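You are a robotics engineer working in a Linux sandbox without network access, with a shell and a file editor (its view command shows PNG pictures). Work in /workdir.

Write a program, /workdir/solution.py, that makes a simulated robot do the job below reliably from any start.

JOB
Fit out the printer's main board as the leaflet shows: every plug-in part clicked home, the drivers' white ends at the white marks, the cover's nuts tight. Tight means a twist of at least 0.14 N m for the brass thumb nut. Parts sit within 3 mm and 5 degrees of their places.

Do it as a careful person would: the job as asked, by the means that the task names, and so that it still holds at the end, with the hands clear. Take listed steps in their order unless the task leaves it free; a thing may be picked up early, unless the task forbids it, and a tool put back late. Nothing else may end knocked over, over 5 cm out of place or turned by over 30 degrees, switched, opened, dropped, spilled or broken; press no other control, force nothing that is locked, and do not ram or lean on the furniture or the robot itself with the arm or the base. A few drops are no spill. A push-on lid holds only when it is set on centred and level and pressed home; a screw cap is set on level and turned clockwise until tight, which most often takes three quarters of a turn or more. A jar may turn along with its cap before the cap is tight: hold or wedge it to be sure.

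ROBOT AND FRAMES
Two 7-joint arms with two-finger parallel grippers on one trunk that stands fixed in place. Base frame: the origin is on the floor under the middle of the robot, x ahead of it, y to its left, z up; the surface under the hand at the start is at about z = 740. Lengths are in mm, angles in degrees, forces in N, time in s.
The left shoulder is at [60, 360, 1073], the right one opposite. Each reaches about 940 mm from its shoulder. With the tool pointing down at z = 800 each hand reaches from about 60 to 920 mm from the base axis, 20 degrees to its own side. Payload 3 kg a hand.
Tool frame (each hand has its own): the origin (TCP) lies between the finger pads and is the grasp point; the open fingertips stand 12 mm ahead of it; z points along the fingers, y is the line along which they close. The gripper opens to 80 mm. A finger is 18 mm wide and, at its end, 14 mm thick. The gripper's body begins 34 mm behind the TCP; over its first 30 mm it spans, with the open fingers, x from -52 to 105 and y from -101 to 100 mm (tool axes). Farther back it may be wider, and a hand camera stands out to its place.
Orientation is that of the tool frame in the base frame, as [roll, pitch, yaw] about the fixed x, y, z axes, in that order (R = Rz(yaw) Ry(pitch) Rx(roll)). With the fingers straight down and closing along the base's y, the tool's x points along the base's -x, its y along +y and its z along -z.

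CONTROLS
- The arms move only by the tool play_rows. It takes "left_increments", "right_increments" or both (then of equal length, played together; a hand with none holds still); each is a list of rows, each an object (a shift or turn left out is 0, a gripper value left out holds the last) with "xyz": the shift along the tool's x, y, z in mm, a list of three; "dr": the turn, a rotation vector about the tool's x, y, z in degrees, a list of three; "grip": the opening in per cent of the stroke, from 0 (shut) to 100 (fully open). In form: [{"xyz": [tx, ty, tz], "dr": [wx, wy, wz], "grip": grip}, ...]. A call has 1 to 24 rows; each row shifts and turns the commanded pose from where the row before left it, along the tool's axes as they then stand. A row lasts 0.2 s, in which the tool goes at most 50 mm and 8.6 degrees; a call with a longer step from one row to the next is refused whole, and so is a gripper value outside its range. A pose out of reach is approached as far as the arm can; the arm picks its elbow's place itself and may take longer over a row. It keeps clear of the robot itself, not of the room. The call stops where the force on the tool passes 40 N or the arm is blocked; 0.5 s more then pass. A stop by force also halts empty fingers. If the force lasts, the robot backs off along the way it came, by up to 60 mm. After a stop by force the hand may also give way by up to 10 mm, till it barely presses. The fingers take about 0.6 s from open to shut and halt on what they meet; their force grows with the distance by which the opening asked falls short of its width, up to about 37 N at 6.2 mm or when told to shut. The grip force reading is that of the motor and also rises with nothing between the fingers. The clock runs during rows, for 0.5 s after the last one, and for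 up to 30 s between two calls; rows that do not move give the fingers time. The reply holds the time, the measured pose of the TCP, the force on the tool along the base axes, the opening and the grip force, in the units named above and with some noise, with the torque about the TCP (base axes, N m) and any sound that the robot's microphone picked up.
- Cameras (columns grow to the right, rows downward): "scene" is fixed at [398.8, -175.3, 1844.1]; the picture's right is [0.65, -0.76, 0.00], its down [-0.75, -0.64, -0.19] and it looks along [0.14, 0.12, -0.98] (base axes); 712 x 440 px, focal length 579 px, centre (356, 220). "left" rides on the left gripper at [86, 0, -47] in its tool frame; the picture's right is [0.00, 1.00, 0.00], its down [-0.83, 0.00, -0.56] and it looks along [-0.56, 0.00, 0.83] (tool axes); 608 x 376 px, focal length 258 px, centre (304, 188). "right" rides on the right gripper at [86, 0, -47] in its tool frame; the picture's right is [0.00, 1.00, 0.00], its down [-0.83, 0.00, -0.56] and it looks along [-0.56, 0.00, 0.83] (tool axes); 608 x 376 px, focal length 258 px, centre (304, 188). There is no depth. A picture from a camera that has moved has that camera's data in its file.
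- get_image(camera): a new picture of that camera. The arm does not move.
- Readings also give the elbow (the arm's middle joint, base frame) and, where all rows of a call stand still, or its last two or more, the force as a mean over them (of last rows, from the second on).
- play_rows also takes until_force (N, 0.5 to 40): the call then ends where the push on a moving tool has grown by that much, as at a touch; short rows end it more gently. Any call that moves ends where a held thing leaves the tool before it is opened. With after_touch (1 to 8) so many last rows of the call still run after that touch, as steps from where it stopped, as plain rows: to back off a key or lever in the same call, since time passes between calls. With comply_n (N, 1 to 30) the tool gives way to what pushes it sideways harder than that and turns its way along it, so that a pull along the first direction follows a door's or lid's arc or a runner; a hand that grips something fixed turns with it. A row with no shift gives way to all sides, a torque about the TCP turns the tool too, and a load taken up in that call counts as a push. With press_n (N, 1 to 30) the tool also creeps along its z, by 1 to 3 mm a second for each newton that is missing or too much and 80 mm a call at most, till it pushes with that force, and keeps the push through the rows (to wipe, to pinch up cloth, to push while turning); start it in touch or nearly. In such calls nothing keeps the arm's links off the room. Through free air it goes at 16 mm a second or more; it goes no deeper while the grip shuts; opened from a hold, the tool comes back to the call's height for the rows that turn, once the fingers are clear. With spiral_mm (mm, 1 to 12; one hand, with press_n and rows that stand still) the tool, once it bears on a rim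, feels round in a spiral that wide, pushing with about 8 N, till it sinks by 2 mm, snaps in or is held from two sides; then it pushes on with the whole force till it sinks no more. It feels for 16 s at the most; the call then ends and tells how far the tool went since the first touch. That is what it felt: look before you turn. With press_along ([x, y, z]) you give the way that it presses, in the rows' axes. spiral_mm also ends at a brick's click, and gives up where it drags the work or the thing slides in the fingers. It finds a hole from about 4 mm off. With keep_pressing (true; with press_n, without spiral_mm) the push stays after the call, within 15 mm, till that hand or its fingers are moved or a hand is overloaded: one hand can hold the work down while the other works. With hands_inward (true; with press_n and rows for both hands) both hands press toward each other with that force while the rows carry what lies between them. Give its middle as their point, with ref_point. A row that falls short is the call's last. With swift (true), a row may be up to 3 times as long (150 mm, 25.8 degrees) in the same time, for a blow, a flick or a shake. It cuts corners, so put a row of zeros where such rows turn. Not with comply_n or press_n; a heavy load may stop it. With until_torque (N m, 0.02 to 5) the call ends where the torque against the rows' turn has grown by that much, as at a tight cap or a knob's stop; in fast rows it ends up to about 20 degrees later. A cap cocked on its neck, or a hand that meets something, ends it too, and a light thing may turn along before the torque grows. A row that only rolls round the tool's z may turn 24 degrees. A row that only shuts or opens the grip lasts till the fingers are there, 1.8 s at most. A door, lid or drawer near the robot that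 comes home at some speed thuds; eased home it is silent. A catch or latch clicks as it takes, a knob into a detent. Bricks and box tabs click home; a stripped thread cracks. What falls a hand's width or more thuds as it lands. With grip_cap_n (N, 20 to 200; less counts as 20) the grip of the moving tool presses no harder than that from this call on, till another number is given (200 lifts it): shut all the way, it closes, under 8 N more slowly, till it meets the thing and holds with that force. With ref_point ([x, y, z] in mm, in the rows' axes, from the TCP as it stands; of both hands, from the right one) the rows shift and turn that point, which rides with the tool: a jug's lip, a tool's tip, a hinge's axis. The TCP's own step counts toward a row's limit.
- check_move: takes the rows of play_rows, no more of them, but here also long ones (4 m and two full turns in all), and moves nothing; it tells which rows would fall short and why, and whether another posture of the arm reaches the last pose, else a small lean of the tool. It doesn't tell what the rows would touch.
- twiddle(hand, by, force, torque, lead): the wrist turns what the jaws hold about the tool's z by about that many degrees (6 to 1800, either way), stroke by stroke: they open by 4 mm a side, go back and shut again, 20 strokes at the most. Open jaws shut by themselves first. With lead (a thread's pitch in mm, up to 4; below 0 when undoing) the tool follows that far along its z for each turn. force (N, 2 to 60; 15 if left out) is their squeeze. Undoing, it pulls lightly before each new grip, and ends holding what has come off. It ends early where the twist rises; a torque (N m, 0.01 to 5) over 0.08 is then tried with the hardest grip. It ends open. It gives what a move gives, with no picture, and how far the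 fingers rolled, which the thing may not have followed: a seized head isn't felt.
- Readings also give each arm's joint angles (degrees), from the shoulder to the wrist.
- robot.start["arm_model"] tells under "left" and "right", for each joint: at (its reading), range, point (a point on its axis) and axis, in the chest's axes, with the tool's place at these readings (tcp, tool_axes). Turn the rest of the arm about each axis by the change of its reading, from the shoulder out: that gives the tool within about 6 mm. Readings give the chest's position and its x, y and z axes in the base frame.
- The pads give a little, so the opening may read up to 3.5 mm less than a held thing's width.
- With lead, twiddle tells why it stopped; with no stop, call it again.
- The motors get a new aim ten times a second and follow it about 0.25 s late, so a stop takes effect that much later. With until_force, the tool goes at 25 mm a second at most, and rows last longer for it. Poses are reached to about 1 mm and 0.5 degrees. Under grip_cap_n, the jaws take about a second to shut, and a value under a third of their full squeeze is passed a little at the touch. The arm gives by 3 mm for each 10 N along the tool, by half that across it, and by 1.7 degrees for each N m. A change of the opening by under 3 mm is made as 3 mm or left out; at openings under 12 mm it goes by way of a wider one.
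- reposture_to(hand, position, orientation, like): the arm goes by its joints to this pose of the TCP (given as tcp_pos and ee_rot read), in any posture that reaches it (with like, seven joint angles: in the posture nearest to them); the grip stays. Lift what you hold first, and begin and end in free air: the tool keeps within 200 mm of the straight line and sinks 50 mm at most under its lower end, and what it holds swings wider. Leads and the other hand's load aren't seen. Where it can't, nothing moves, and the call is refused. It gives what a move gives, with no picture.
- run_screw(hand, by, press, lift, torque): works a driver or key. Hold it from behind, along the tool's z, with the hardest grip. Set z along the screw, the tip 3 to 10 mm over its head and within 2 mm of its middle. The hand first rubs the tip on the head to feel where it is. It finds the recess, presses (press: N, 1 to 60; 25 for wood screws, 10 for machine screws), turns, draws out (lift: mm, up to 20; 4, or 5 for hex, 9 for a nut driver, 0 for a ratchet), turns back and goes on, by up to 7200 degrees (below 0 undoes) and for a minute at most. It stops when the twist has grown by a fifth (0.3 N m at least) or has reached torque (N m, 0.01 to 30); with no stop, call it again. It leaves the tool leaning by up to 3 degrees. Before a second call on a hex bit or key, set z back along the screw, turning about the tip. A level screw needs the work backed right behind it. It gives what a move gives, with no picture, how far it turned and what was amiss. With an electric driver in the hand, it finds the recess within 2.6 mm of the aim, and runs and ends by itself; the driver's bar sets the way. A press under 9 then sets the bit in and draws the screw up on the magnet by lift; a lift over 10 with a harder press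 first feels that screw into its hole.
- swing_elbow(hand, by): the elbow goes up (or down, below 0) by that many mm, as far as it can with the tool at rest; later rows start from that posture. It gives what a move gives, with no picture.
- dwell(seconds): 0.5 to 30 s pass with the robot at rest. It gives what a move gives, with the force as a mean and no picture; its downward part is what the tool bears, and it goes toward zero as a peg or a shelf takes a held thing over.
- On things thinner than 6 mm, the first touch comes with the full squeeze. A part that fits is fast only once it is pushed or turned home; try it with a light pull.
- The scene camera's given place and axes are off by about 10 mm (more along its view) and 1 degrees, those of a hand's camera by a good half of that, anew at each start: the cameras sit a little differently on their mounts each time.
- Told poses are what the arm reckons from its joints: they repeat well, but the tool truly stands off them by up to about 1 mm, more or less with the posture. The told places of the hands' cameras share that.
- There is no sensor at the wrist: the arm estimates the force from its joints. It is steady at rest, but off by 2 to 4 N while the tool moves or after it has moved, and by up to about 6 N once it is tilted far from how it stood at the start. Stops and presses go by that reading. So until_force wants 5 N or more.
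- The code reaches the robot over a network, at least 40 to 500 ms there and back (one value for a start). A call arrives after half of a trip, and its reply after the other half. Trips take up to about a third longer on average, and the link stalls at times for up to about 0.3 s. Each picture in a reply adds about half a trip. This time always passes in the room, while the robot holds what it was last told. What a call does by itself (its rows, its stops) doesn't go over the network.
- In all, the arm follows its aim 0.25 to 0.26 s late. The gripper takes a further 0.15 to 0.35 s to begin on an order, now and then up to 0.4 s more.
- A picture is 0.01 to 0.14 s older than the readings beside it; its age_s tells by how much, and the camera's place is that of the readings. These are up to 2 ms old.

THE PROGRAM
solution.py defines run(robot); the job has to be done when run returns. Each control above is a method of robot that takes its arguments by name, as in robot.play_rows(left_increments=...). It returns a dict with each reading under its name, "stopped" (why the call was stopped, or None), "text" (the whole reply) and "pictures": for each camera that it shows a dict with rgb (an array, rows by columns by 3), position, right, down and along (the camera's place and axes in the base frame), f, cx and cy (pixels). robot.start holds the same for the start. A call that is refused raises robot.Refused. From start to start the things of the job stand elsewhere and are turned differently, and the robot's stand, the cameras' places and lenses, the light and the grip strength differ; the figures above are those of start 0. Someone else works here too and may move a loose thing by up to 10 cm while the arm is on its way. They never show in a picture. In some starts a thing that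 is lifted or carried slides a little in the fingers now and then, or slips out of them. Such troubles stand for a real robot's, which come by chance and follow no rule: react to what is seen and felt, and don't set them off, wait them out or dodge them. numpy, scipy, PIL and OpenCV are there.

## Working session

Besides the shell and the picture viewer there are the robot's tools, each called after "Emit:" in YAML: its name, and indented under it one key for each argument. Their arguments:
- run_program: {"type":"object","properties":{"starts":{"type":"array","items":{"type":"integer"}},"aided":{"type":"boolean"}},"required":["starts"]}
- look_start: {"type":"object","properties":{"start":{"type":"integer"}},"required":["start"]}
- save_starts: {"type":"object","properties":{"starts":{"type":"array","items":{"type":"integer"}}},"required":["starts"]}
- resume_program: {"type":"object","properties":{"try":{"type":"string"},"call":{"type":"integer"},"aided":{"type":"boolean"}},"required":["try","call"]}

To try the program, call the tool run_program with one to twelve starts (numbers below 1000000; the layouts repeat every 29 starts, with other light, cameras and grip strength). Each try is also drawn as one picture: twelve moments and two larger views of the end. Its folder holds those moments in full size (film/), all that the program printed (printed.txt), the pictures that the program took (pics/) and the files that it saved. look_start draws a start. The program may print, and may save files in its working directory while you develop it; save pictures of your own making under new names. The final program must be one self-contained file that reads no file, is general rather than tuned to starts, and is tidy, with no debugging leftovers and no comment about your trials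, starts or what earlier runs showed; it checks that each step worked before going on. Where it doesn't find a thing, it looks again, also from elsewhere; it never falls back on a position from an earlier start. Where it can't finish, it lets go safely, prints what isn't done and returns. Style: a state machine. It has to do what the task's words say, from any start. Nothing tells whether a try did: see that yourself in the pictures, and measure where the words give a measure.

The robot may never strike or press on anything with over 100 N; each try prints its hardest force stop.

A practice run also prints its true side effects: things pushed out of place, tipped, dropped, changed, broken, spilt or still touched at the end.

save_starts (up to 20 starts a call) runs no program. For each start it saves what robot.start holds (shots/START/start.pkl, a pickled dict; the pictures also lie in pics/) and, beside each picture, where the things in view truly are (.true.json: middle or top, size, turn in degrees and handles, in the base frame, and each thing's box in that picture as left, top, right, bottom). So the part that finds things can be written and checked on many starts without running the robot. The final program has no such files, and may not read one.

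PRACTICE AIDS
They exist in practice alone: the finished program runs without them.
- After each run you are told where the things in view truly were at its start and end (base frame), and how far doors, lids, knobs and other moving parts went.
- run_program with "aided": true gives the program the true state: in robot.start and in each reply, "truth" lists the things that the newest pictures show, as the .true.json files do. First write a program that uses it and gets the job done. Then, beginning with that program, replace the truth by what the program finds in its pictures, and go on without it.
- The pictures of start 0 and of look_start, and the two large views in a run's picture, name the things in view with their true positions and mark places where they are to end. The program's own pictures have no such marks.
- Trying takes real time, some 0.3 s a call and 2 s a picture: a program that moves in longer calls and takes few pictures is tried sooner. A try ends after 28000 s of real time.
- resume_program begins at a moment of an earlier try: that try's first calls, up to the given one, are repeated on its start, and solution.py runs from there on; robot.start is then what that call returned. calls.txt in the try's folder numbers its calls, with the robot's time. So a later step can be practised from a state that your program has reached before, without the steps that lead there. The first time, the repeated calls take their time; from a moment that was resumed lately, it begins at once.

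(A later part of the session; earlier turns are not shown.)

```bash
cd /workdir && wc -l src/*.py && cat dev/build.sh && cat src/e_job.py
```

```text
    86 src/a_base.py
   371 src/b1_vision.py
   113 src/b2_models.py
   354 src/b3_scene.py
   154 src/b4_world.py
   179 src/c_arm.py
   342 src/d_plan.py
   450 src/e_job.py
  2049 total
#!/bin/bash
# build.sh [dev [extra]]
cd /workdir
cat src/*.py > solution.py
if [ "$1" = dev ]; then cat dev/logwrap.py dev/devrun.py $2 >> solution.py; fi
python -m pyflakes solution.py 2>/dev/null || python -c "import ast;ast.parse(open('solution.py').read())"


# ---------------------------------------------------------------------------------------------
# The job
# ---------------------------------------------------------------------------------------------

State = enum.Enum("State", """CALIBRATE SURVEY CHOOSE LOOK DRAG PICK HAND_OVER SET_DOWN AIM INSERT SCREW
                              CHECK PRESS_HOME SEARCH RECOVER FINISH END""")

# Sets of overview pictures: the camera's shift ahead and outward, its height and the hand's yaw outward.
OVERVIEWS = [(0, 0, 1060, 0), (40, -110, 990, -30), (-30, 70, 1010, 20), (-60, -150, 960, -70)]
# Pictures of the board for calibration: the hand's yaw outward, its pitch and the camera's distance.
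BOARD_VIEWS = [(45, 0, 190), (0, 0, 190), (0, 30, 200), (-45, 30, 190), (-45, -15, 170), (-70, 0, 150), (-90, 15, 170),
               (-90, -15, 170), (-135, 0, 190), (-165, 0, 190)]
MEETING = (470.0, 0.0, 900.0)
ABOVE = 45.0
PLUG_FORCE, LIGHT_FORCE = 25.0, 10.0
LIGHT_SQUEEZE, HARD_SQUEEZE = 15.0, 60.0
SNUG_TORQUE, FINAL_TORQUES = 0.1, (0.2, 0.2, 0.18, 0.16, 0.15)
MOST_TRIES, MOST_SURVEYS, MOST_PUSHES = 30, 5, 2


class Job:
    """The state machine. One arm works at a time; each state's method returns the next state."""

    def __init__(self, robot):
        self.robot = robot
        readings = dict(robot.start)
        self.arms = [Arm(robot, side, readings) for side in ("left", "right")]
        self.arm = self.arms[1]
        self.world = self.planner = None
        self.part, self.views, self.plan = None, [], None    # the part in question, its close pictures, its plan
        self.load = None                                     # the held part, in the tool's frame
        self.seat, self.place = None, None                   # where it is going, and its pose there on the board
        self.doubted = False                                 # whether the last pick was broken off over a picture
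        self.tight = False                                   # whether the last nut took its torque
        self.disturbed = []                                  # filled sockets beside which a part was picked up
        self.pushes = 0                                      # how often the held part has failed to go in
        self.tries, self.surveys, self.looks = 0, 0, []      # since a part was last fitted

    def run(self):
        state = State.CALIBRATE
        while state is not State.END:
            try:
                state = getattr(self, state.name.lower())()
            except (self.robot.Refused, ValueError, cv2.error) as fault:
                print(f"{state.name} was broken off: {fault}")
                state = State.END if state is State.FINISH else State.RECOVER
        for step in filter(None, self.world.steps if self.world else STEPS):
            print(f"Not done: {len(step)} x {step[0].kind.name}")

    # ----- Helpers

    @property
    def seats(self):
        """The empty seats of the leaflet's current step."""
        return next(filter(None, self.world.steps), [])

    @property
    def holding(self):
        return self.arm.gap > 2.5 and not self.arm.said("left the tool")

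    def follow_route(self, goal, opening):
        way = self.planner.route(self.arm, goal, self.load) if self.planner else [goal]
        return self.arm.move(*way, opening=opening)

    def travel(self, goal, opening=None):
        """Takes the working hand to a pose and tells whether it got there. An ill-placed arm is straightened."""
        if self.arm.wound_up and not self.load and apart(self.arm.aim[:3, 3], goal[:3, 3]) > 150:
            self.park()
        arrived = self.follow_route(goal, opening)
        if self.arm.cramped and not self.arm.reply["stopped"]:
            self.park()
            arrived = self.follow_route(goal, opening)
        return arrived

    def park(self):
        if self.follow_route(self.arm.from_shoulder(UPRIGHT_AT), None if self.load else STROKE) or self.arm.cramped:
            self.arm.straighten()

    def use(self, arm):
        """Parks the working arm if another is to work, and goes by that arm's reckoning of the board."""
        if arm is not self.arm:
            self.park()
        self.arm = arm
        if self.world:
            self.world.board = arm.board

    def release(self):
        self.arm.grip(self.arm.gap + RELEASE + 1.0)
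        self.arm.rise(ABOVE)
        self.load = None

    def overviews(self):
        """Pictures of the whole table from both hands, from other places than the last time."""
        ahead, outward, height, yaw = OVERVIEWS[self.surveys % len(OVERVIEWS)]
        self.surveys += 1
        views = []
        for arm in self.arms:
            self.use(arm)
            for x, y in ((430, 360), (630, 360), (630, 90), (430, 90)):
                sight = hand_pose((0, 0, 0), yaw * arm.outward, 18)
                tool = shift(*((x + ahead, (y + outward) * arm.outward, height) - (sight @ arm.mount)[:3, 3])) @ sight
                if arm.slack(tool) > 0:
                    self.travel(tool, STROKE)
                    views.append(arm.look())
        return views

    def board_views(self, board):
        """Close pictures of the board from many sides, with the fingers at two openings."""
        arm, views = self.arm, []
        points = self.planner.world.obstacles(board[:3, 3], [])
        for yaw, pitch, distance in BOARD_VIEWS:
            tool = arm.viewpoint(apply(board, (-10, 0, 0)), yaw * arm.outward, pitch, distance)
            if arm.slack(tool) > 0 and tool[2, 3] > board[2, 3] + 69 and room(tool, hand_boxes(STROKE, 0), points, (0,)) > 6:
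                self.travel(tool, (STROKE, 30.0)[len(views) % 2])
                views.append(arm.look())
        return views

    def looks_at(self, part):
        """How many close looks have been taken where a part is."""
        return sum(apart(point, part.centre) < 25 for point in self.looks)

    def close_views(self, part):
        views = []
        for tool in self.planner.viewpoints(self.arm, part, self.looks_at(part)) or ():
            self.travel(tool, STROKE)
            views.append(self.arm.look())
        self.looks.append(part.centre)
        return views

    def comes_free(self):
        """Lifts what is gripped a little and tells whether it is loose. What has popped out is pressed back."""
        free = self.arm.move(shift(z=12.0) @ self.arm.aim, step=1.0, until_force=25) or not self.holding
        if self.arm.said("pop"):
            self.arm.press(PLUG_FORCE, -self.arm.tool[2, :3])
            return False
        return free

    def suspect(self, seat):
        """Notes that a part may have fallen into a seat, so that it gets a close look."""
        self.world.parts.append(Part(seat.kind, self.world.board @ seat.place))

    def tool_over_seat(self, height):
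        """The tool pose that has the held part at a height over its seat."""
        return squared(self.world.board @ shift(z=height) @ self.place @ inverse(self.load.place))

    def height_over_seat(self):
        return (inverse(self.world.board) @ self.arm.tool @ self.load.place)[2, 3] - self.place[2, 3]

    # ----- States

    def calibrate(self):
        """Finds the board, corrects both cameras and finds everything else."""
        if self.surveys >= MOST_SURVEYS:
            return State.FINISH
        views = self.overviews()
        for arm in self.arms:
            calibrate_on_pads(arm, [view for view in views if view.arm is arm])
        board = find_board(views)
        if board is None:
            return State.CALIBRATE
        self.planner = Planner(World(board, views), self.arms)
        for arm in reversed(self.arms):
            self.use(arm)
            arm.board, fit = calibrate_on_board(arm, self.board_views(board), board)
            if fit < 0.45:
                return State.CALIBRATE
        self.world = self.planner.world = World(self.arm.board, views)
        self.world.survey(views)
        return State.CHOOSE

    def survey(self):
        if self.surveys >= MOST_SURVEYS:
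            return State.FINISH
        self.part, self.planner.misses = None, []
        self.world.survey(self.overviews())
        seat = self.seats[self.surveys % len(self.seats)]
        if len(self.world.loose(seat.kind)) < len(self.seats):
            self.suspect(seat)
        return State.CHOOSE

    def choose(self):
        """Decides on the next part and its way. It is picked only right after a close look by the same hand."""
        if self.disturbed and not self.world.strays():
            return State.PRESS_HOME
        self.tries += 1
        if not self.seats or self.tries > MOST_TRIES:
            return State.FINISH
        kind = self.seats[0].kind
        known = self.world.loose(kind)
        if len(known) < len(self.seats) and not self.surveys:
            return State.SURVEY
        self.plan = self.planner.choose(self.seats, self.part, self.arm, self.part and self.looks_at(self.part) > 2)
        if self.plan and self.plan.part is self.part and self.plan.grasp.arm is self.arm:
            return State.DRAG if self.plan.way is Way.DRAGGED else State.PICK
        if self.plan:
            self.part = self.plan.part
            self.use(self.plan.grasp.arm)
            return State.LOOK
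        alike = [part for part in self.world.parts if part.kind.colour == kind.colour and not part.fit]
        if not alike:
            return State.SURVEY
        self.part = min(alike, key=lambda part: (part.kind is not kind, part.share))
        self.use(min(self.arms, key=lambda arm: apart(arm.shoulder, self.part.centre)))
        return State.LOOK

    def look(self):
        """Takes two close pictures of a part and its surroundings."""
        world, expected = self.world, self.part
        if not self.planner.viewpoints(self.arm, expected):
            self.use(self.planner.other(self.arm))
        self.part, self.views = None, self.close_views(expected)
        if not self.views:
            return State.SURVEY
        world.take_in(self.views, expected.centre)
        self.part = world.find_again(expected, self.views)
        return State.CHOOSE

    def drag(self):
        """Sets the shut fingertips on a part and draws it into the open."""
        arm, touch, pull = self.plan.grasp
        if self.travel(shift(z=ABOVE) @ touch, 0.0) and arm.reach(shift(z=6.0) @ touch):
            arm.lower(8.0, 6)
            arm.press(LIGHT_FORCE, UP)
            arm.move(shift(*pull) @ arm.aim, step=2.0, press_n=LIGHT_FORCE)
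        arm.rise(ABOVE)
        self.planner.misses.append(touch)
        self.part = self.part.moved(shift(*pull / 2))
        return State.LOOK

    def pick(self):
        """Makes sure from just above that the part is still there, grips it and lifts it."""
        arm, part, grasp = self.arm, self.part, self.plan.grasp
        if not self.travel(shift(z=ABOVE) @ grasp.tool, grasp.opening):
            return State.LOOK
        view, arm.snapped = arm.look(), False
        self.doubted = not self.doubted and share_of(part.kind.shape, part.place, [view]) < 0.15
        if self.doubted:
            return State.LOOK
        seen = settle(part, self.views + [view], self.world)
        change = seen.place @ inverse(part.place)
        tool = shift(*(seen.centre - part.centre)) @ turned(grasp.tool, rotation_vector(change)[2])
        tool = shift(z=max(0.0, self.world.table + 0.5 - lowest(tool, FINGER_BOXES[:1]))) @ tool
        drop = np.clip(seen.top + 4.0 - lowest(tool, FINGER_BOXES[:1]), 5.0, ABOVE)
        if arm.reach(shift(z=drop) @ tool):
            arm.lower(drop, 10)
        sunk = self.world.seat_under(seen, self.seats)
        if not sunk and self.world.over_board(seen.centre) and any(self.world.steps[:-1]):
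            self.disturbed += [seat for seat in self.world.plugged_in_near(seen.centre)
                               if not any(seat is other for other in self.disturbed)]
        if arm.tool[2, 3] < tool[2, 3] + 2.5:
            anyhow = self.plan.way is Way.ASIDE and not sunk
            arm.grip(0.0, gently=anyhow)
            held = inverse(arm.tool) @ change @ grasp.tool @ grasp.held
            if (max(part.kind.size.min() - 3.5, 2.5 if anyhow else 0.6 * grasp.width) < arm.gap < grasp.width + 2.0
                    and (sunk or not self.world.over_board(part.centre) or self.comes_free())):
                self.world.parts.remove(part)
                self.part, self.load, self.pushes = None, gripped(part.kind, held), 0
                if sunk:
                    self.seat, self.place = sunk
                    return State.INSERT
                if self.holding:
                    arm.rise(ABOVE, step=15.0)
                onward = {Way.TO_SEAT: State.AIM, Way.TO_OTHER_HAND: State.HAND_OVER, Way.ASIDE: State.SET_DOWN}
                return onward[self.plan.way] if self.holding else State.SEARCH
            arm.grip(grasp.opening)
        self.planner.misses.append(grasp.tool)
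        arm.rise(ABOVE)
        return State.LOOK

    def hand_over(self):
        """Offers the top of a part to the other hand, which looks at it and takes it."""
        giver, taker, kind = self.arm, self.planner.other(self.arm), self.load.kind
        hold = taker_hold(kind, self.load.place)
        spread_angle = np.degrees(np.arccos(np.clip((self.load.place @ hold)[2, 2], -1, 1)))
        meeting = hand_pose(MEETING + UP * max(0.0, spread_angle - 100.0), -90.0 * giver.outward, -spread_angle / 2)
        arrived = self.travel(meeting)
        if not (arrived and self.holding):
            return State.SET_DOWN if self.holding else State.SEARCH
        offered = Part(kind, taker.board @ inverse(giver.board) @ giver.tool @ self.load.place)
        width, views = giver.gap + 1.0, []
        for backs in ((140.0, 60.0), (25.0,)):
            arrived = arrived and taker.move(*(squared(offered.place @ hold @ shift(z=-back)) for back in backs),
                                             opening=width + 12.0)
            views.append(taker.look())
            offered = find_offered(offered, views, giver)
        goal = squared(offered.place @ hold)
        if arrived and offered.share > 0.2 and taker.reach(goal @ shift(z=-14.0)):
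            taker.move(taker.aim @ shift(z=14.0), until_force=8)
            taker.grip(0.0)
        taken = width - 7.0 < taker.gap < width + 3.0
        if taken:
            self.load = gripped(kind, inverse(taker.tool) @ offered.place)
        keeper, leaver = (taker, giver) if taken else (giver, taker)
        leaver.grip(width + 12.0)
        leaver.move(leaver.aim @ shift(z=-25.0), leaver.aim @ shift(z=-140.0), step=30.0)
        self.arm, load, self.load = leaver, self.load, None
        self.use(keeper)
        self.load = load
        return State.SEARCH if not self.holding else State.AIM if taken else State.SET_DOWN

    def set_down(self):
        """Puts the held part down at a free spot. If it touches early at two spots, it has slid in the fingers."""
        arm, load = self.arm, self.load
        for leeway in (8.0, ABOVE, ABOVE):
            spot = self.planner.spot(arm, load, self.seats)
            if spot is None:
                return State.FINISH
            arrived = self.travel(shift(z=ABOVE) @ spot) and self.holding
            if arrived:
                arm.lower(ABOVE, 7)
            if not self.holding:
                return State.SEARCH
            self.world.parts.append(Part(load.kind, spot @ load.place).on_floor(self.world.table))
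            if arrived and arm.tool[2, 3] < spot[2, 3] + leeway:
                self.release()
                return State.CHOOSE
        return State.FINISH

    def aim(self):
        """Brings the held part over its seat, sees how it sits in the hand and lowers it till it touches."""
        arm, kind = self.arm, self.load.kind
        self.tries += 1
        fitting = ready_to_fit(kind, self.load.place) and self.planner.fitting(arm, kind, self.load.place, self.seats)
        if not fitting or self.tries > MOST_TRIES:
            return State.SET_DOWN
        self.seat, self.place = fitting
        self.world.board = arm.board
        arrived = self.travel(self.tool_over_seat(self.seat.entry + 14.0))
        if not (arrived and self.holding):
            return State.SET_DOWN if self.holding else State.SEARCH
        view, arm.snapped = arm.look(), False
        self.load = find_in_hand(self.load, view)
        self.world.board = find_board_again(self.world, view, self.load)
        if not ready_to_fit(kind, self.load.place):
            return State.SET_DOWN
        if arm.reach(self.tool_over_seat(self.seat.entry + 3.5), until_force=8):
            arm.move(shift(z=-self.seat.entry - 6.0) @ arm.aim, step=3.0, until_force=7)
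        if self.holding and self.height_over_seat() > self.seat.entry + 4.0:
            self.suspect(self.seat)
            return State.SET_DOWN
        return State.INSERT if self.holding else State.SEARCH

    def insert(self):
        """Pushes the held part into its socket or on to its post, feeling for it if need be."""
        arm, kind = self.arm, self.load.kind
        force, down = PLUG_FORCE if kind in PLUG_INS else LIGHT_FORCE, -self.load.place[:3, 2]

        def home():
            if kind is NUT:
                return arm.said("held from two sides")
            return arm.snapped if kind in PLUG_INS else self.height_over_seat() < 4.0

        if kind in PLUG_INS or kind is not NUT and not home():
            arm.press(force, down)
        if self.holding and not home():
            arm.press(force, down, spiral_mm=4)
        if self.holding and kind in PLUG_INS and home() and arm.reply["stopped"]:
            arm.press(LIGHT_FORCE, down)
        if self.holding and not home() and arm.move(shift(z=30.0) @ arm.tool, until_force=20):
            self.pushes += 1
            if self.pushes < MOST_PUSHES:
                return State.AIM
            self.suspect(self.seat)
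            return State.SET_DOWN
        return State.SEARCH if not self.holding else State.SCREW if kind is NUT else State.CHECK

    def screw(self):
        """Runs a nut down its post with a light grip and tightens it with the hardest."""
        arm, over_post = self.arm, apply(self.world.board @ self.place, (0, 0, NUT.hold + 1.0))

        def twist(angle, squeeze, torque):
            rose = arm.twiddle(angle, squeeze, torque)
            arm.reach(hand_pose(over_post, yaw_of(arm.tool)))
            return rose

        self.load = None
        for _ in range(4):
            if twist(800, LIGHT_SQUEEZE, SNUG_TORQUE):
                break
        self.tight = any(twist(300, HARD_SQUEEZE, torque) for torque in FINAL_TORQUES)
        arm.rise(ABOVE)
        arm.unwind()
        return State.CHECK

    def check(self):
        """Lets go of a fitted part and sees whether it sits in its place, in doubt from further sides."""
        kind, seated = self.seat.kind, self.world.board @ self.place

        def in_place(part):
            return part.share > 0.2 and part.fit > 0.2 and abs(part.place[2, 3] - seated[2, 3]) < 2.5

        if self.load:
            self.release()
        self.views = [self.arm.look()]
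        part = find_fitted(kind, seated, self.views)
        if not in_place(part):
            self.views += self.close_views(part)
            part = find_fitted(kind, seated, self.views)
        self.world.board = self.arm.board
        if in_place(part):
            if kind is NUT and not self.tight:
                print("Not done: a nut is on its post, but not known to be tight")
            self.world.add_fitted(self.seat, self.place)
            self.tries, self.surveys, self.looks, self.planner.misses = 0, 0, [], []
            return State.CHOOSE
        self.part = part
        if part.share > 0.4 and part.fit > 0.3:
            self.world.parts.append(part)
            return State.CHOOSE
        return State.LOOK

    def press_home(self):
        """Pushes with shut fingers on a fitted part that may have been lifted."""
        arm, touch = self.planner.pressing(self.disturbed.pop(), self.arm)
        self.use(arm)
        if self.travel(shift(z=15.0) @ touch, 0.0) and arm.reach(shift(z=8.0) @ touch):
            arm.lower(10.0, 7)
            arm.press(PLUG_FORCE, UP)
        arm.rise(ABOVE)
        self.part = None
        return State.CHOOSE

    def search(self):
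        """Looks for a part that has left the fingers, first where that happened."""
        lost = Part(self.load.kind, self.arm.tool @ self.load.place)
        self.part, self.load, self.surveys = lost.on_floor(self.world.floor_at(lost.centre)), None, 0
        return State.LOOK

    def recover(self):
        """Goes on after a state was broken off."""
        self.tries, self.part = self.tries + 2, None
        for arm in self.arms:
            arm.aim = arm.tool
        if self.tries > MOST_TRIES:
            return State.FINISH
        return State.SET_DOWN if self.load else State.CHOOSE if self.world else State.CALIBRATE

    def finish(self):
        """Puts down what is still held and takes both hands out of the way."""
        if self.load:
            self.arm.move(at_height(self.arm.aim, self.world.table + FINGERTIP), until_force=7)
            self.release()
        self.park()
        return State.END


def run(robot):
    Job(robot).run()
```

```bash
cd /workdir && cat src/a_base.py src/c_arm.py src/b2_models.py
```

```text
import copy
import enum
import itertools
from collections import namedtuple
from functools import cached_property

import cv2
import numpy as np
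from scipy.spatial import KDTree
from scipy.spatial.transform import Rotation

# ---------------------------------------------------------------------------------------------
# Poses: 4 x 4 matrices, mm and degrees
# ---------------------------------------------------------------------------------------------

UP = np.array([0.0, 0.0, 1.0])


def pose(rotation=np.eye(3), position=(0, 0, 0)):
    matrix = np.eye(4)
    matrix[:3, :3], matrix[:3, 3] = rotation, position
    return matrix


def shift(x=0.0, y=0.0, z=0.0):
    return pose(position=(x, y, z))


def turn(x=0.0, y=0.0, z=0.0):
    return pose(cv2.Rodrigues(np.radians([x, y, z]).astype(float))[0])


def nudge(change):
    """The pose for three shifts followed by a rotation vector."""
    return shift(*change[:3]) @ turn(*change[3:6])


def inverse(matrix):
    return pose(matrix[:3, :3].T, -matrix[:3, :3].T @ matrix[:3, 3])


def apply(matrix, points):
    return np.asarray(points, float) @ matrix[:3, :3].T + matrix[:3, 3]


def rotation_vector(matrix):
    return Rotation.from_matrix(matrix[:3, :3]).as_rotvec(degrees=True)


def unit(vectors):
    return vectors / np.maximum(np.linalg.norm(vectors, axis=-1, keepdims=True), 1e-9)


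def wrap(angle):
    return (angle + 180.0) % 360.0 - 180.0


def heading(vector):
    return np.degrees(np.arctan2(vector[1], vector[0]))


def apart(one, other):
    """The distance of two points as seen from above."""
    return float(np.hypot(one[0] - other[0], one[1] - other[1]))


def hand_pose(position, yaw=0.0, pitch=0.0):
    """A tool that points down and closes level. Its camera's side rises with the pitch."""
    return shift(*position) @ turn(z=yaw) @ turn(y=180) @ turn(y=pitch)


def yaw_of(tool):
    return wrap(heading(tool[:3, 1]) - 90.0)


def pitch_of(tool):
    return np.degrees(np.arctan2(tool[2, 0], -tool[2, 2]))


def squared(tool):
    """The nearest tool pose that closes level."""
    return hand_pose(tool[:3, 3], yaw_of(tool), pitch_of(tool))


def at_height(matrix, z):
    return shift(z=z - matrix[2, 3]) @ matrix


# ---------------------------------------------------------------------------------------------
# The arms
# ---------------------------------------------------------------------------------------------

STROKE = 80.0
UPPER_ARM, FOREARM, WRIST_OFFSET, HAND_LENGTH = 326.6, 392.8, 88.0, 210.4
FOREARM_CRANK = np.radians(12.1)
ROLL_MIDDLE, ROLL_RANGE = -45.0, 164.0
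THREAD_PITCH = 0.8
# From the shoulder, ahead, outward and up: where the upper arm stands upright, and where the hand rests.
UPRIGHT_AT, REST_AT = (460.0, 110.0, -120.0), (560.0, 140.0, -120.0)
REST_JOINTS = [-15.0, 15.0, 0.0, 120.0, 0.0, 45.0, -15.0]


def grip_row(opening):
    return {"grip": float(np.clip(100.0 * opening / STROKE, 0, 100))}


class Arm:
    """One arm with its gripper and camera. It keeps track of the pose that it was last told."""

    def __init__(self, robot, side, reply):
        self.robot, self.side = robot, side
        self.reply = reply      # the newest readings, which both arms share
        self.outward = 1.0 if side == "left" else -1.0
        self.aim = self.tool
        self.shoulder = np.array(robot.start["arm_model"][side]["point"][0]) + robot.start["chest position"]
        picture = robot.start["pictures"][side]
        axes = Rotation.from_matrix(np.array([picture["right"], picture["down"], picture["along"]]).T)
        self.mount = self.told_mount = inverse(self.tool) @ pose(axes.as_matrix(), picture["position"])
        self.board = None       # the board's pose as this arm reckons it
        self.snapped = False    # whether something was heard to click home

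    @property
    def tool(self):
        rotation = Rotation.from_euler("xyz", self.reply[self.side + "_ee_rot"], degrees=True)
        return pose(rotation.as_matrix(), self.reply[self.side + "_tcp_pos"])

    @property
    def gap(self):
        return self.reply[self.side + "_finger_gap"]

    @property
    def joints(self):
        return np.array(self.reply[self.side + "_joint angles"])

    @property
    def wound_up(self):
        """Whether the shoulder has turned far from its plain posture."""
        return abs(self.joints[2]) > 65.0

    @property
    def cramped(self):
        """Whether a joint is at or near its stop."""
        return abs(self.joints[[0, 2, 4]]).max() > 145.0 or self.said("out of reach")

    def said(self, words):
        return words in self.reply["text"]

    def from_shoulder(self, offset):
        return hand_pose(self.shoulder + np.multiply(offset, (1.0, self.outward, 1.0)))

    def posture(self, tool):
        """The wrist's place, its bend and its roll, with the elbow up."""
        along = tool[:3, 2]
        hinge = unit(np.cross(UP, tool[:3, 3] - self.shoulder))
        for _ in range(3):
            offset = unit(np.cross(along, hinge))
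            span = tool[:3, 3] - HAND_LENGTH * along - WRIST_OFFSET * offset - self.shoulder
            stretch = np.linalg.norm(span)
            cosine = np.clip((FOREARM ** 2 + stretch ** 2 - UPPER_ARM ** 2) / (2 * FOREARM * stretch), -1, 1)
            droop = np.arccos(cosine) - np.arcsin(span[2] / stretch) + FOREARM_CRANK
            forearm = unit(span * [1, 1, 0]) * np.cos(droop) - UP * np.sin(droop)
            hinge = np.cross(forearm, along) + 0.1 * hinge
            hinge = unit(hinge) * np.sign(hinge @ np.cross(UP, span))
        bend = np.degrees(np.arctan2(np.cross(forearm, along) @ hinge, forearm @ along))
        roll = np.degrees(np.arctan2(offset @ tool[:3, 1], -offset @ tool[:3, 0]))
        return self.shoulder + span, bend, wrap(-ROLL_MIDDLE * self.outward - roll)

    def slack(self, tool):
        """How far a pose lies within the arm's reach; below zero it is not to be used."""
        wrist, bend, roll = self.posture(tool)
        stretch = np.linalg.norm(wrist - self.shoulder)
        return min(708.0 - stretch, stretch - 235.0, 3 * (bend + 12.0), 3 * (ROLL_RANGE - 14.0 - abs(roll)))

    def free_yaw(self, tool):
        """The tool's yaw, counted such that no way between two values passes the wrist's stop."""
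        middle = heading(tool[:3, 3] - self.shoulder) + ROLL_MIDDLE * self.outward
        return middle + wrap(yaw_of(tool) - middle)

    def stations(self, start, goal, step):
        """The poses on the way to a goal, one for each row."""
        ends = [np.r_[tool[:3, 3], self.free_yaw(tool), pitch_of(tool), rotation_vector(inverse(squared(tool)) @ tool)]
                for tool in (start, goal)]
        way, swing, lean = (np.linalg.norm(values) for values in np.split(ends[1] - ends[0], (3, 5)))
        count = int(np.ceil(max(1, way / step, (swing + lean) / 7.0)))
        return [hand_pose(values[:3], *values[3:5]) @ turn(*values[5:]) for values in np.linspace(*ends, count + 1)[1:]]

    def play(self, rows, **options):
        """Plays rows and tells whether they all ran."""
        self.reply.update(self.robot.play_rows(**{self.side + "_increments": rows}, **options))
        for row in rows:
            self.aim = self.aim @ nudge([*row.get("xyz", (0, 0, 0)), *row.get("dr", (0, 0, 0))])
        self.snapped |= self.said("snap") or self.said("click")
        done = not self.reply["stopped"] and not self.said("out of reach")
        if not done or "press_n" in options or np.linalg.norm(self.aim[:3, 3] - self.tool[:3, 3]) > 2.5:
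            self.aim = self.tool
        return done

    def move(self, *goals, step=45.0, opening=None, **options):
        """Goes through the given poses, with a short rest at each, and takes an opening (mm) at the first."""
        rows, start = [], self.aim
        for goal in goals:
            stations = self.stations(start, goal, step)
            changes = [inverse(one) @ other for one, other in zip([start] + stations, stations)]
            if not rows or not np.allclose(start, goal, atol=1e-3):
                rows += [{"xyz": change[:3, 3].tolist(), "dr": rotation_vector(change).tolist()} for change in changes]
                rows.append({} if opening is None else grip_row(opening))
            start, opening = goal, None
        return all(self.play(rows[k:k + 24], **options) for k in range(0, len(rows), 24))

    def rise(self, height, step=25.0):
        return self.move(shift(z=height) @ self.aim, step=step)

    def lower(self, depth, force):
        """Goes straight down, the last bit slowly, till a touch at the most."""
        down = -self.aim[2, :3]
        steps = [max(depth - 3.0, 0.0) / 2] * 2 + [min(depth, 3.0) / 4] * 4
        return self.play([{"xyz": (step * down).tolist()} for step in steps] + [{}], until_force=force)

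    def reach(self, goal, **options):
        """Goes to a pose, and makes up for what the arm then misses it by."""
        done = self.move(goal, step=20.0, **options)
        for _ in range(2):
            miss = goal[:3, 3] - self.tool[:3, 3]
            if done and np.linalg.norm(miss) > 0.6:
                done = self.move(shift(*0.8 * miss) @ self.aim)
        return done

    def press(self, force, along, **options):
        """Pushes along a direction of the tool."""
        self.play([{}] * 6, press_n=force, press_along=along.tolist(), **options)

    def twiddle(self, angle, squeeze, torque):
        """Turns a nut between the fingers and tells whether the twist rose to a torque."""
        self.reply.update(self.robot.twiddle(hand=self.side, by=angle, force=squeeze, torque=torque, lead=THREAD_PITCH))
        self.aim = self.tool
        return self.said("rose to the torque")

    def unwind(self):
        """Rolls the wrist away from its stop."""
        roll = self.joints[6] - ROLL_MIDDLE
        count = int(max(0.0, abs(roll) - 100.0) / 20.0)
        if count:
            self.play([{"dr": [0.0, 0.0, float(20.0 * self.outward * np.sign(roll))]}] * count)

    def straighten(self):
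        """From where the upper arm can stand upright: raises the elbow and goes to rest in the plain posture."""
        rest = self.from_shoulder(REST_AT)
        try:
            self.reply.update(self.robot.swing_elbow(hand=self.side, by=300))
            self.reply.update(self.robot.reposture_to(hand=self.side, position=rest[:3, 3].tolist(),
                                                      orientation=[180.0, 0.0, 180.0], like=REST_JOINTS))
        except self.robot.Refused:
            self.move(rest)
        self.aim = self.tool

    def grip(self, opening, gently=False):
        self.play([grip_row(opening)], grip_cap_n=20 if gently else 200)

    def look(self):
        return View(self, self.robot.get_image(camera=self.side)["pictures"][self.side])

    def viewpoint(self, target, yaw, pitch, distance):
        """The tool pose that has a point in the middle of the picture, at a given distance."""
        sight = hand_pose((0, 0, 0), yaw, pitch) @ self.mount
        return hand_pose(np.asarray(target) - sight[:3, 3] - distance * sight[:3, 2], yaw, pitch)


# ---------------------------------------------------------------------------------------------
# The parts, the board and what else stands on the table
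# ---------------------------------------------------------------------------------------------

UPRIGHT, INVERTED, ON_SIDE, ON_END, ON_OTHER_END = turn(), turn(x=180), turn(y=90), turn(x=90), turn(x=-90)


class Kind:
    """A kind of part. Its frame has the origin under its foot, z up as fitted and y as the fingers close.

    period: the turn about z after which it looks the same, zero if it is round
    rests: the ways it can lie on the table
    hold: the height of the TCP over its foot when it is held for fitting
    split: the height at which two hands meet when one passes it to the other
    """

    def __init__(self, name, colour, prisms, period, rests, hold, split):
        self.name, self.colour, self.period, self.rests = name, colour, period, rests
        self.hold, self.split = hold, split
        body = next(prism for prism in prisms if prism.colour == colour)
        self.middle = np.r_[0.0, 0.0, (body.low + body.high) / 2]
        self.shape, self.rough = Shape(prisms, max(1.0, np.ptp(prisms[-1].outline) / 50)), Shape(prisms, 3.0)
        self.solid = Shape([prism for prism in prisms if prism.colour < ANY]).corners
        self.size = np.ptp(self.solid, axis=0)


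def fuse(name, colour):
    blades = [box(0.6, span, (0.2, 6.9), PALE) for span in ((-7.3, -2.0), (2.0, 7.3))]
    return Kind(name, colour, [box(4.6, 18.7, (6.9, 19.8), colour)] + blades, 180,
                [ON_SIDE, ON_END, INVERTED, UPRIGHT], 26.0, 13.0)


DRIVER = Kind("driver", BLUE, [box(13.4, (-5.5, 9.0), (8.8, 21.3), BLUE), box(13.8, (-9.8, -5.5), (8.8, 19.6), PALE),
                               box(15.0, 19.7, (7.8, 8.8), VIOLET), box(12.4, 17.4, (0.0, 7.8), DULL),
                               box(12.8, 16.0, (0.3, 7.8), GOLD)],
              360, [UPRIGHT, ON_SIDE, ON_END, ON_OTHER_END, INVERTED], 23.0, 13.5)
RELAY = Kind("relay", YELLOW, [box(16.7, 20.7, (7.8, 25.2), YELLOW), box(14.4, 18.4, (0.0, 7.8), DULL)],
             180, [UPRIGHT, ON_SIDE, ON_END, INVERTED], 26.0, 15.5)
TERMINAL = Kind("terminal block", GREEN, [box(15.2, 12.1, (9.8, 22.3), GREEN), box(13.5, 8.6, (0.0, 9.8), GREEN)],
                180, [UPRIGHT, ON_SIDE, ON_END, INVERTED], 24.0, 15.0)
RED_FUSE, BLUE_FUSE = fuse("red fuse", RED), fuse("blue fuse", BLUE)
SLEEVE = Kind("sleeve", ORANGE, [cylinder(12.0, (0.0, 39.8), ORANGE)], 0, [UPRIGHT, ON_SIDE], 38.0, 24.0)
COVER = Kind("cover", DARK, [box(39.6, 39.6, (3.7, 23.4), DARK), box(169.8, 119.8, (0.0, 3.7), CLEAR)],
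             180, [UPRIGHT], 21.0, None)
NUT = Kind("nut", YELLOW, [cylinder(19.1, (5.1, 14.9), YELLOW), cylinder(11.0, (0.0, 5.1), YELLOW),
                           cylinder(17.0, (14.9, 16.2), YELLOW)],
           0, [UPRIGHT, INVERTED, ON_SIDE], 16.0, 10.0)
FAN = Shape(COVER.shape.prisms[:1])
PLUG_INS = [DRIVER, RELAY, TERMINAL, RED_FUSE, BLUE_FUSE]

# A seat: the pose of a fitted part on the board, and how far above it the part first meets the board.
Seat = namedtuple("Seat", "kind place entry")
BOARD_HEIGHT, POST_HEIGHT = 16.2, 50.5
POSTS = [(50.0, 75.0), (-50.0, -75.0), (50.0, -75.0), (-50.0, 75.0)]


def seat(kind, x, y, z, entry):
    return Seat(kind, shift(x, y, z) @ turn(z=-90), entry)


# The leaflet's steps in their order.
STEPS = [[seat(DRIVER, 20, y, 0, 7.2) for y in (56, 28, 0, -28, -56)],
         [seat(RELAY, -28, -50, 0, 7.5)],
         [seat(BLUE_FUSE, -28, -22, -0.5, 9.8)],
         [seat(RED_FUSE, -28, -3, -0.5, 9.8)],
         [seat(TERMINAL, -28, y, 0, 9.0) for y in (24, 52)],
         [seat(SLEEVE, x, y, 0, POST_HEIGHT) for x, y in POSTS],
         [seat(COVER, 0, 0, 40, POST_HEIGHT - 40)],
         [seat(NUT, x, y, 43.7, POST_HEIGHT - 43.7) for x, y in POSTS]]


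PLATES = [box(136.3, 186.2, (-15.7, -8.0), GREEN), box(120.0, 170.0, (-1.0, 0.0), GREEN),
          box(23.7, 233.3, (-15.7, -12.3), GREEN)]


def bare_board():
    prisms = list(PLATES)
    for y in (-105, 105):
        prisms += moved([cylinder(9.2, (-12.3, -9.8), ANY, 8)], shift(y=y))
    label = {colour: box((-23.3, -14.9), 14.5, (0.0, 0.1), colour) for colour in (RED, BLUE)}
    sockets = {DRIVER: [box(22.4, 17.3, (0.0, 6.9), DARK), box((-19.35, -13.9), 16.4, (0.0, 0.1), PALE)],
               RELAY: [box(24.0, 20.0, (0.0, 7.3), PALE)],
               TERMINAL: [box(13.9, 18.9, (0.0, 8.8), GREEN)],
               RED_FUSE: [box(24.0, 10.7, (0.0, 9.4), RED), label[RED]],
               BLUE_FUSE: [box(24.0, 10.7, (0.0, 9.4), BLUE), label[BLUE]],
               SLEEVE: [cylinder(4.9, (0.0, POST_HEIGHT), ANY, 8)]}
    for kind, place, _ in itertools.chain(*STEPS):
        prisms += moved(sockets.get(kind, []), shift(*place[:2, 3]))
    return Shape(prisms, 3.0)


BOARD = bare_board()
TRAY = Shape([box(97.4, 169.0, (0.0, 5.8), PALE)]
             + [box((-37.0, -14.0), (y - 4.5, y + 4.5), (5.8, 14.0), ANY) for y in (-30, 30)]
             + [box((26.0, 30.0), (y - 2.0, y + 2.0), (5.8, 21.0), ANY) for y in (-66, -22, 22, 66)], 3.0)
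# The leaflet's front: its frame has the origin in the middle of its foot and leans back with it.
LEAFLET = Shape([box((0.0, 2.0), 420.0, (0.0, 350.0), PALE)], 7.0)
LEAFLET_LEAN = turn(y=19)


class PadLines:
    """The crisp edges of the two finger pads, in the tool frame."""
    SEGMENTS = np.array([[(8.64, 2.0, 10.35), (8.64, 8.0, 10.4)], [(8.64, 9.32, 8.0), (8.64, 9.39, -4.0)],
                         [(7.0, 7.97, -5.2), (-8.0, 7.97, -5.2)], [(-9.36, 1.5, -4.5), (-9.36, 7.5, -4.6)]])

    def __init__(self, gap):
        segments = np.concatenate([(self.SEGMENTS + (0, gap / 2, 0)) * (1, sign, 1) for sign in (-1, 1)])
        self.edges = Shape.table([(spread(start, end, 0.2), unit(end - start)) for start, end in segments])

    def edges_from(self, _):
        return self.edges
```

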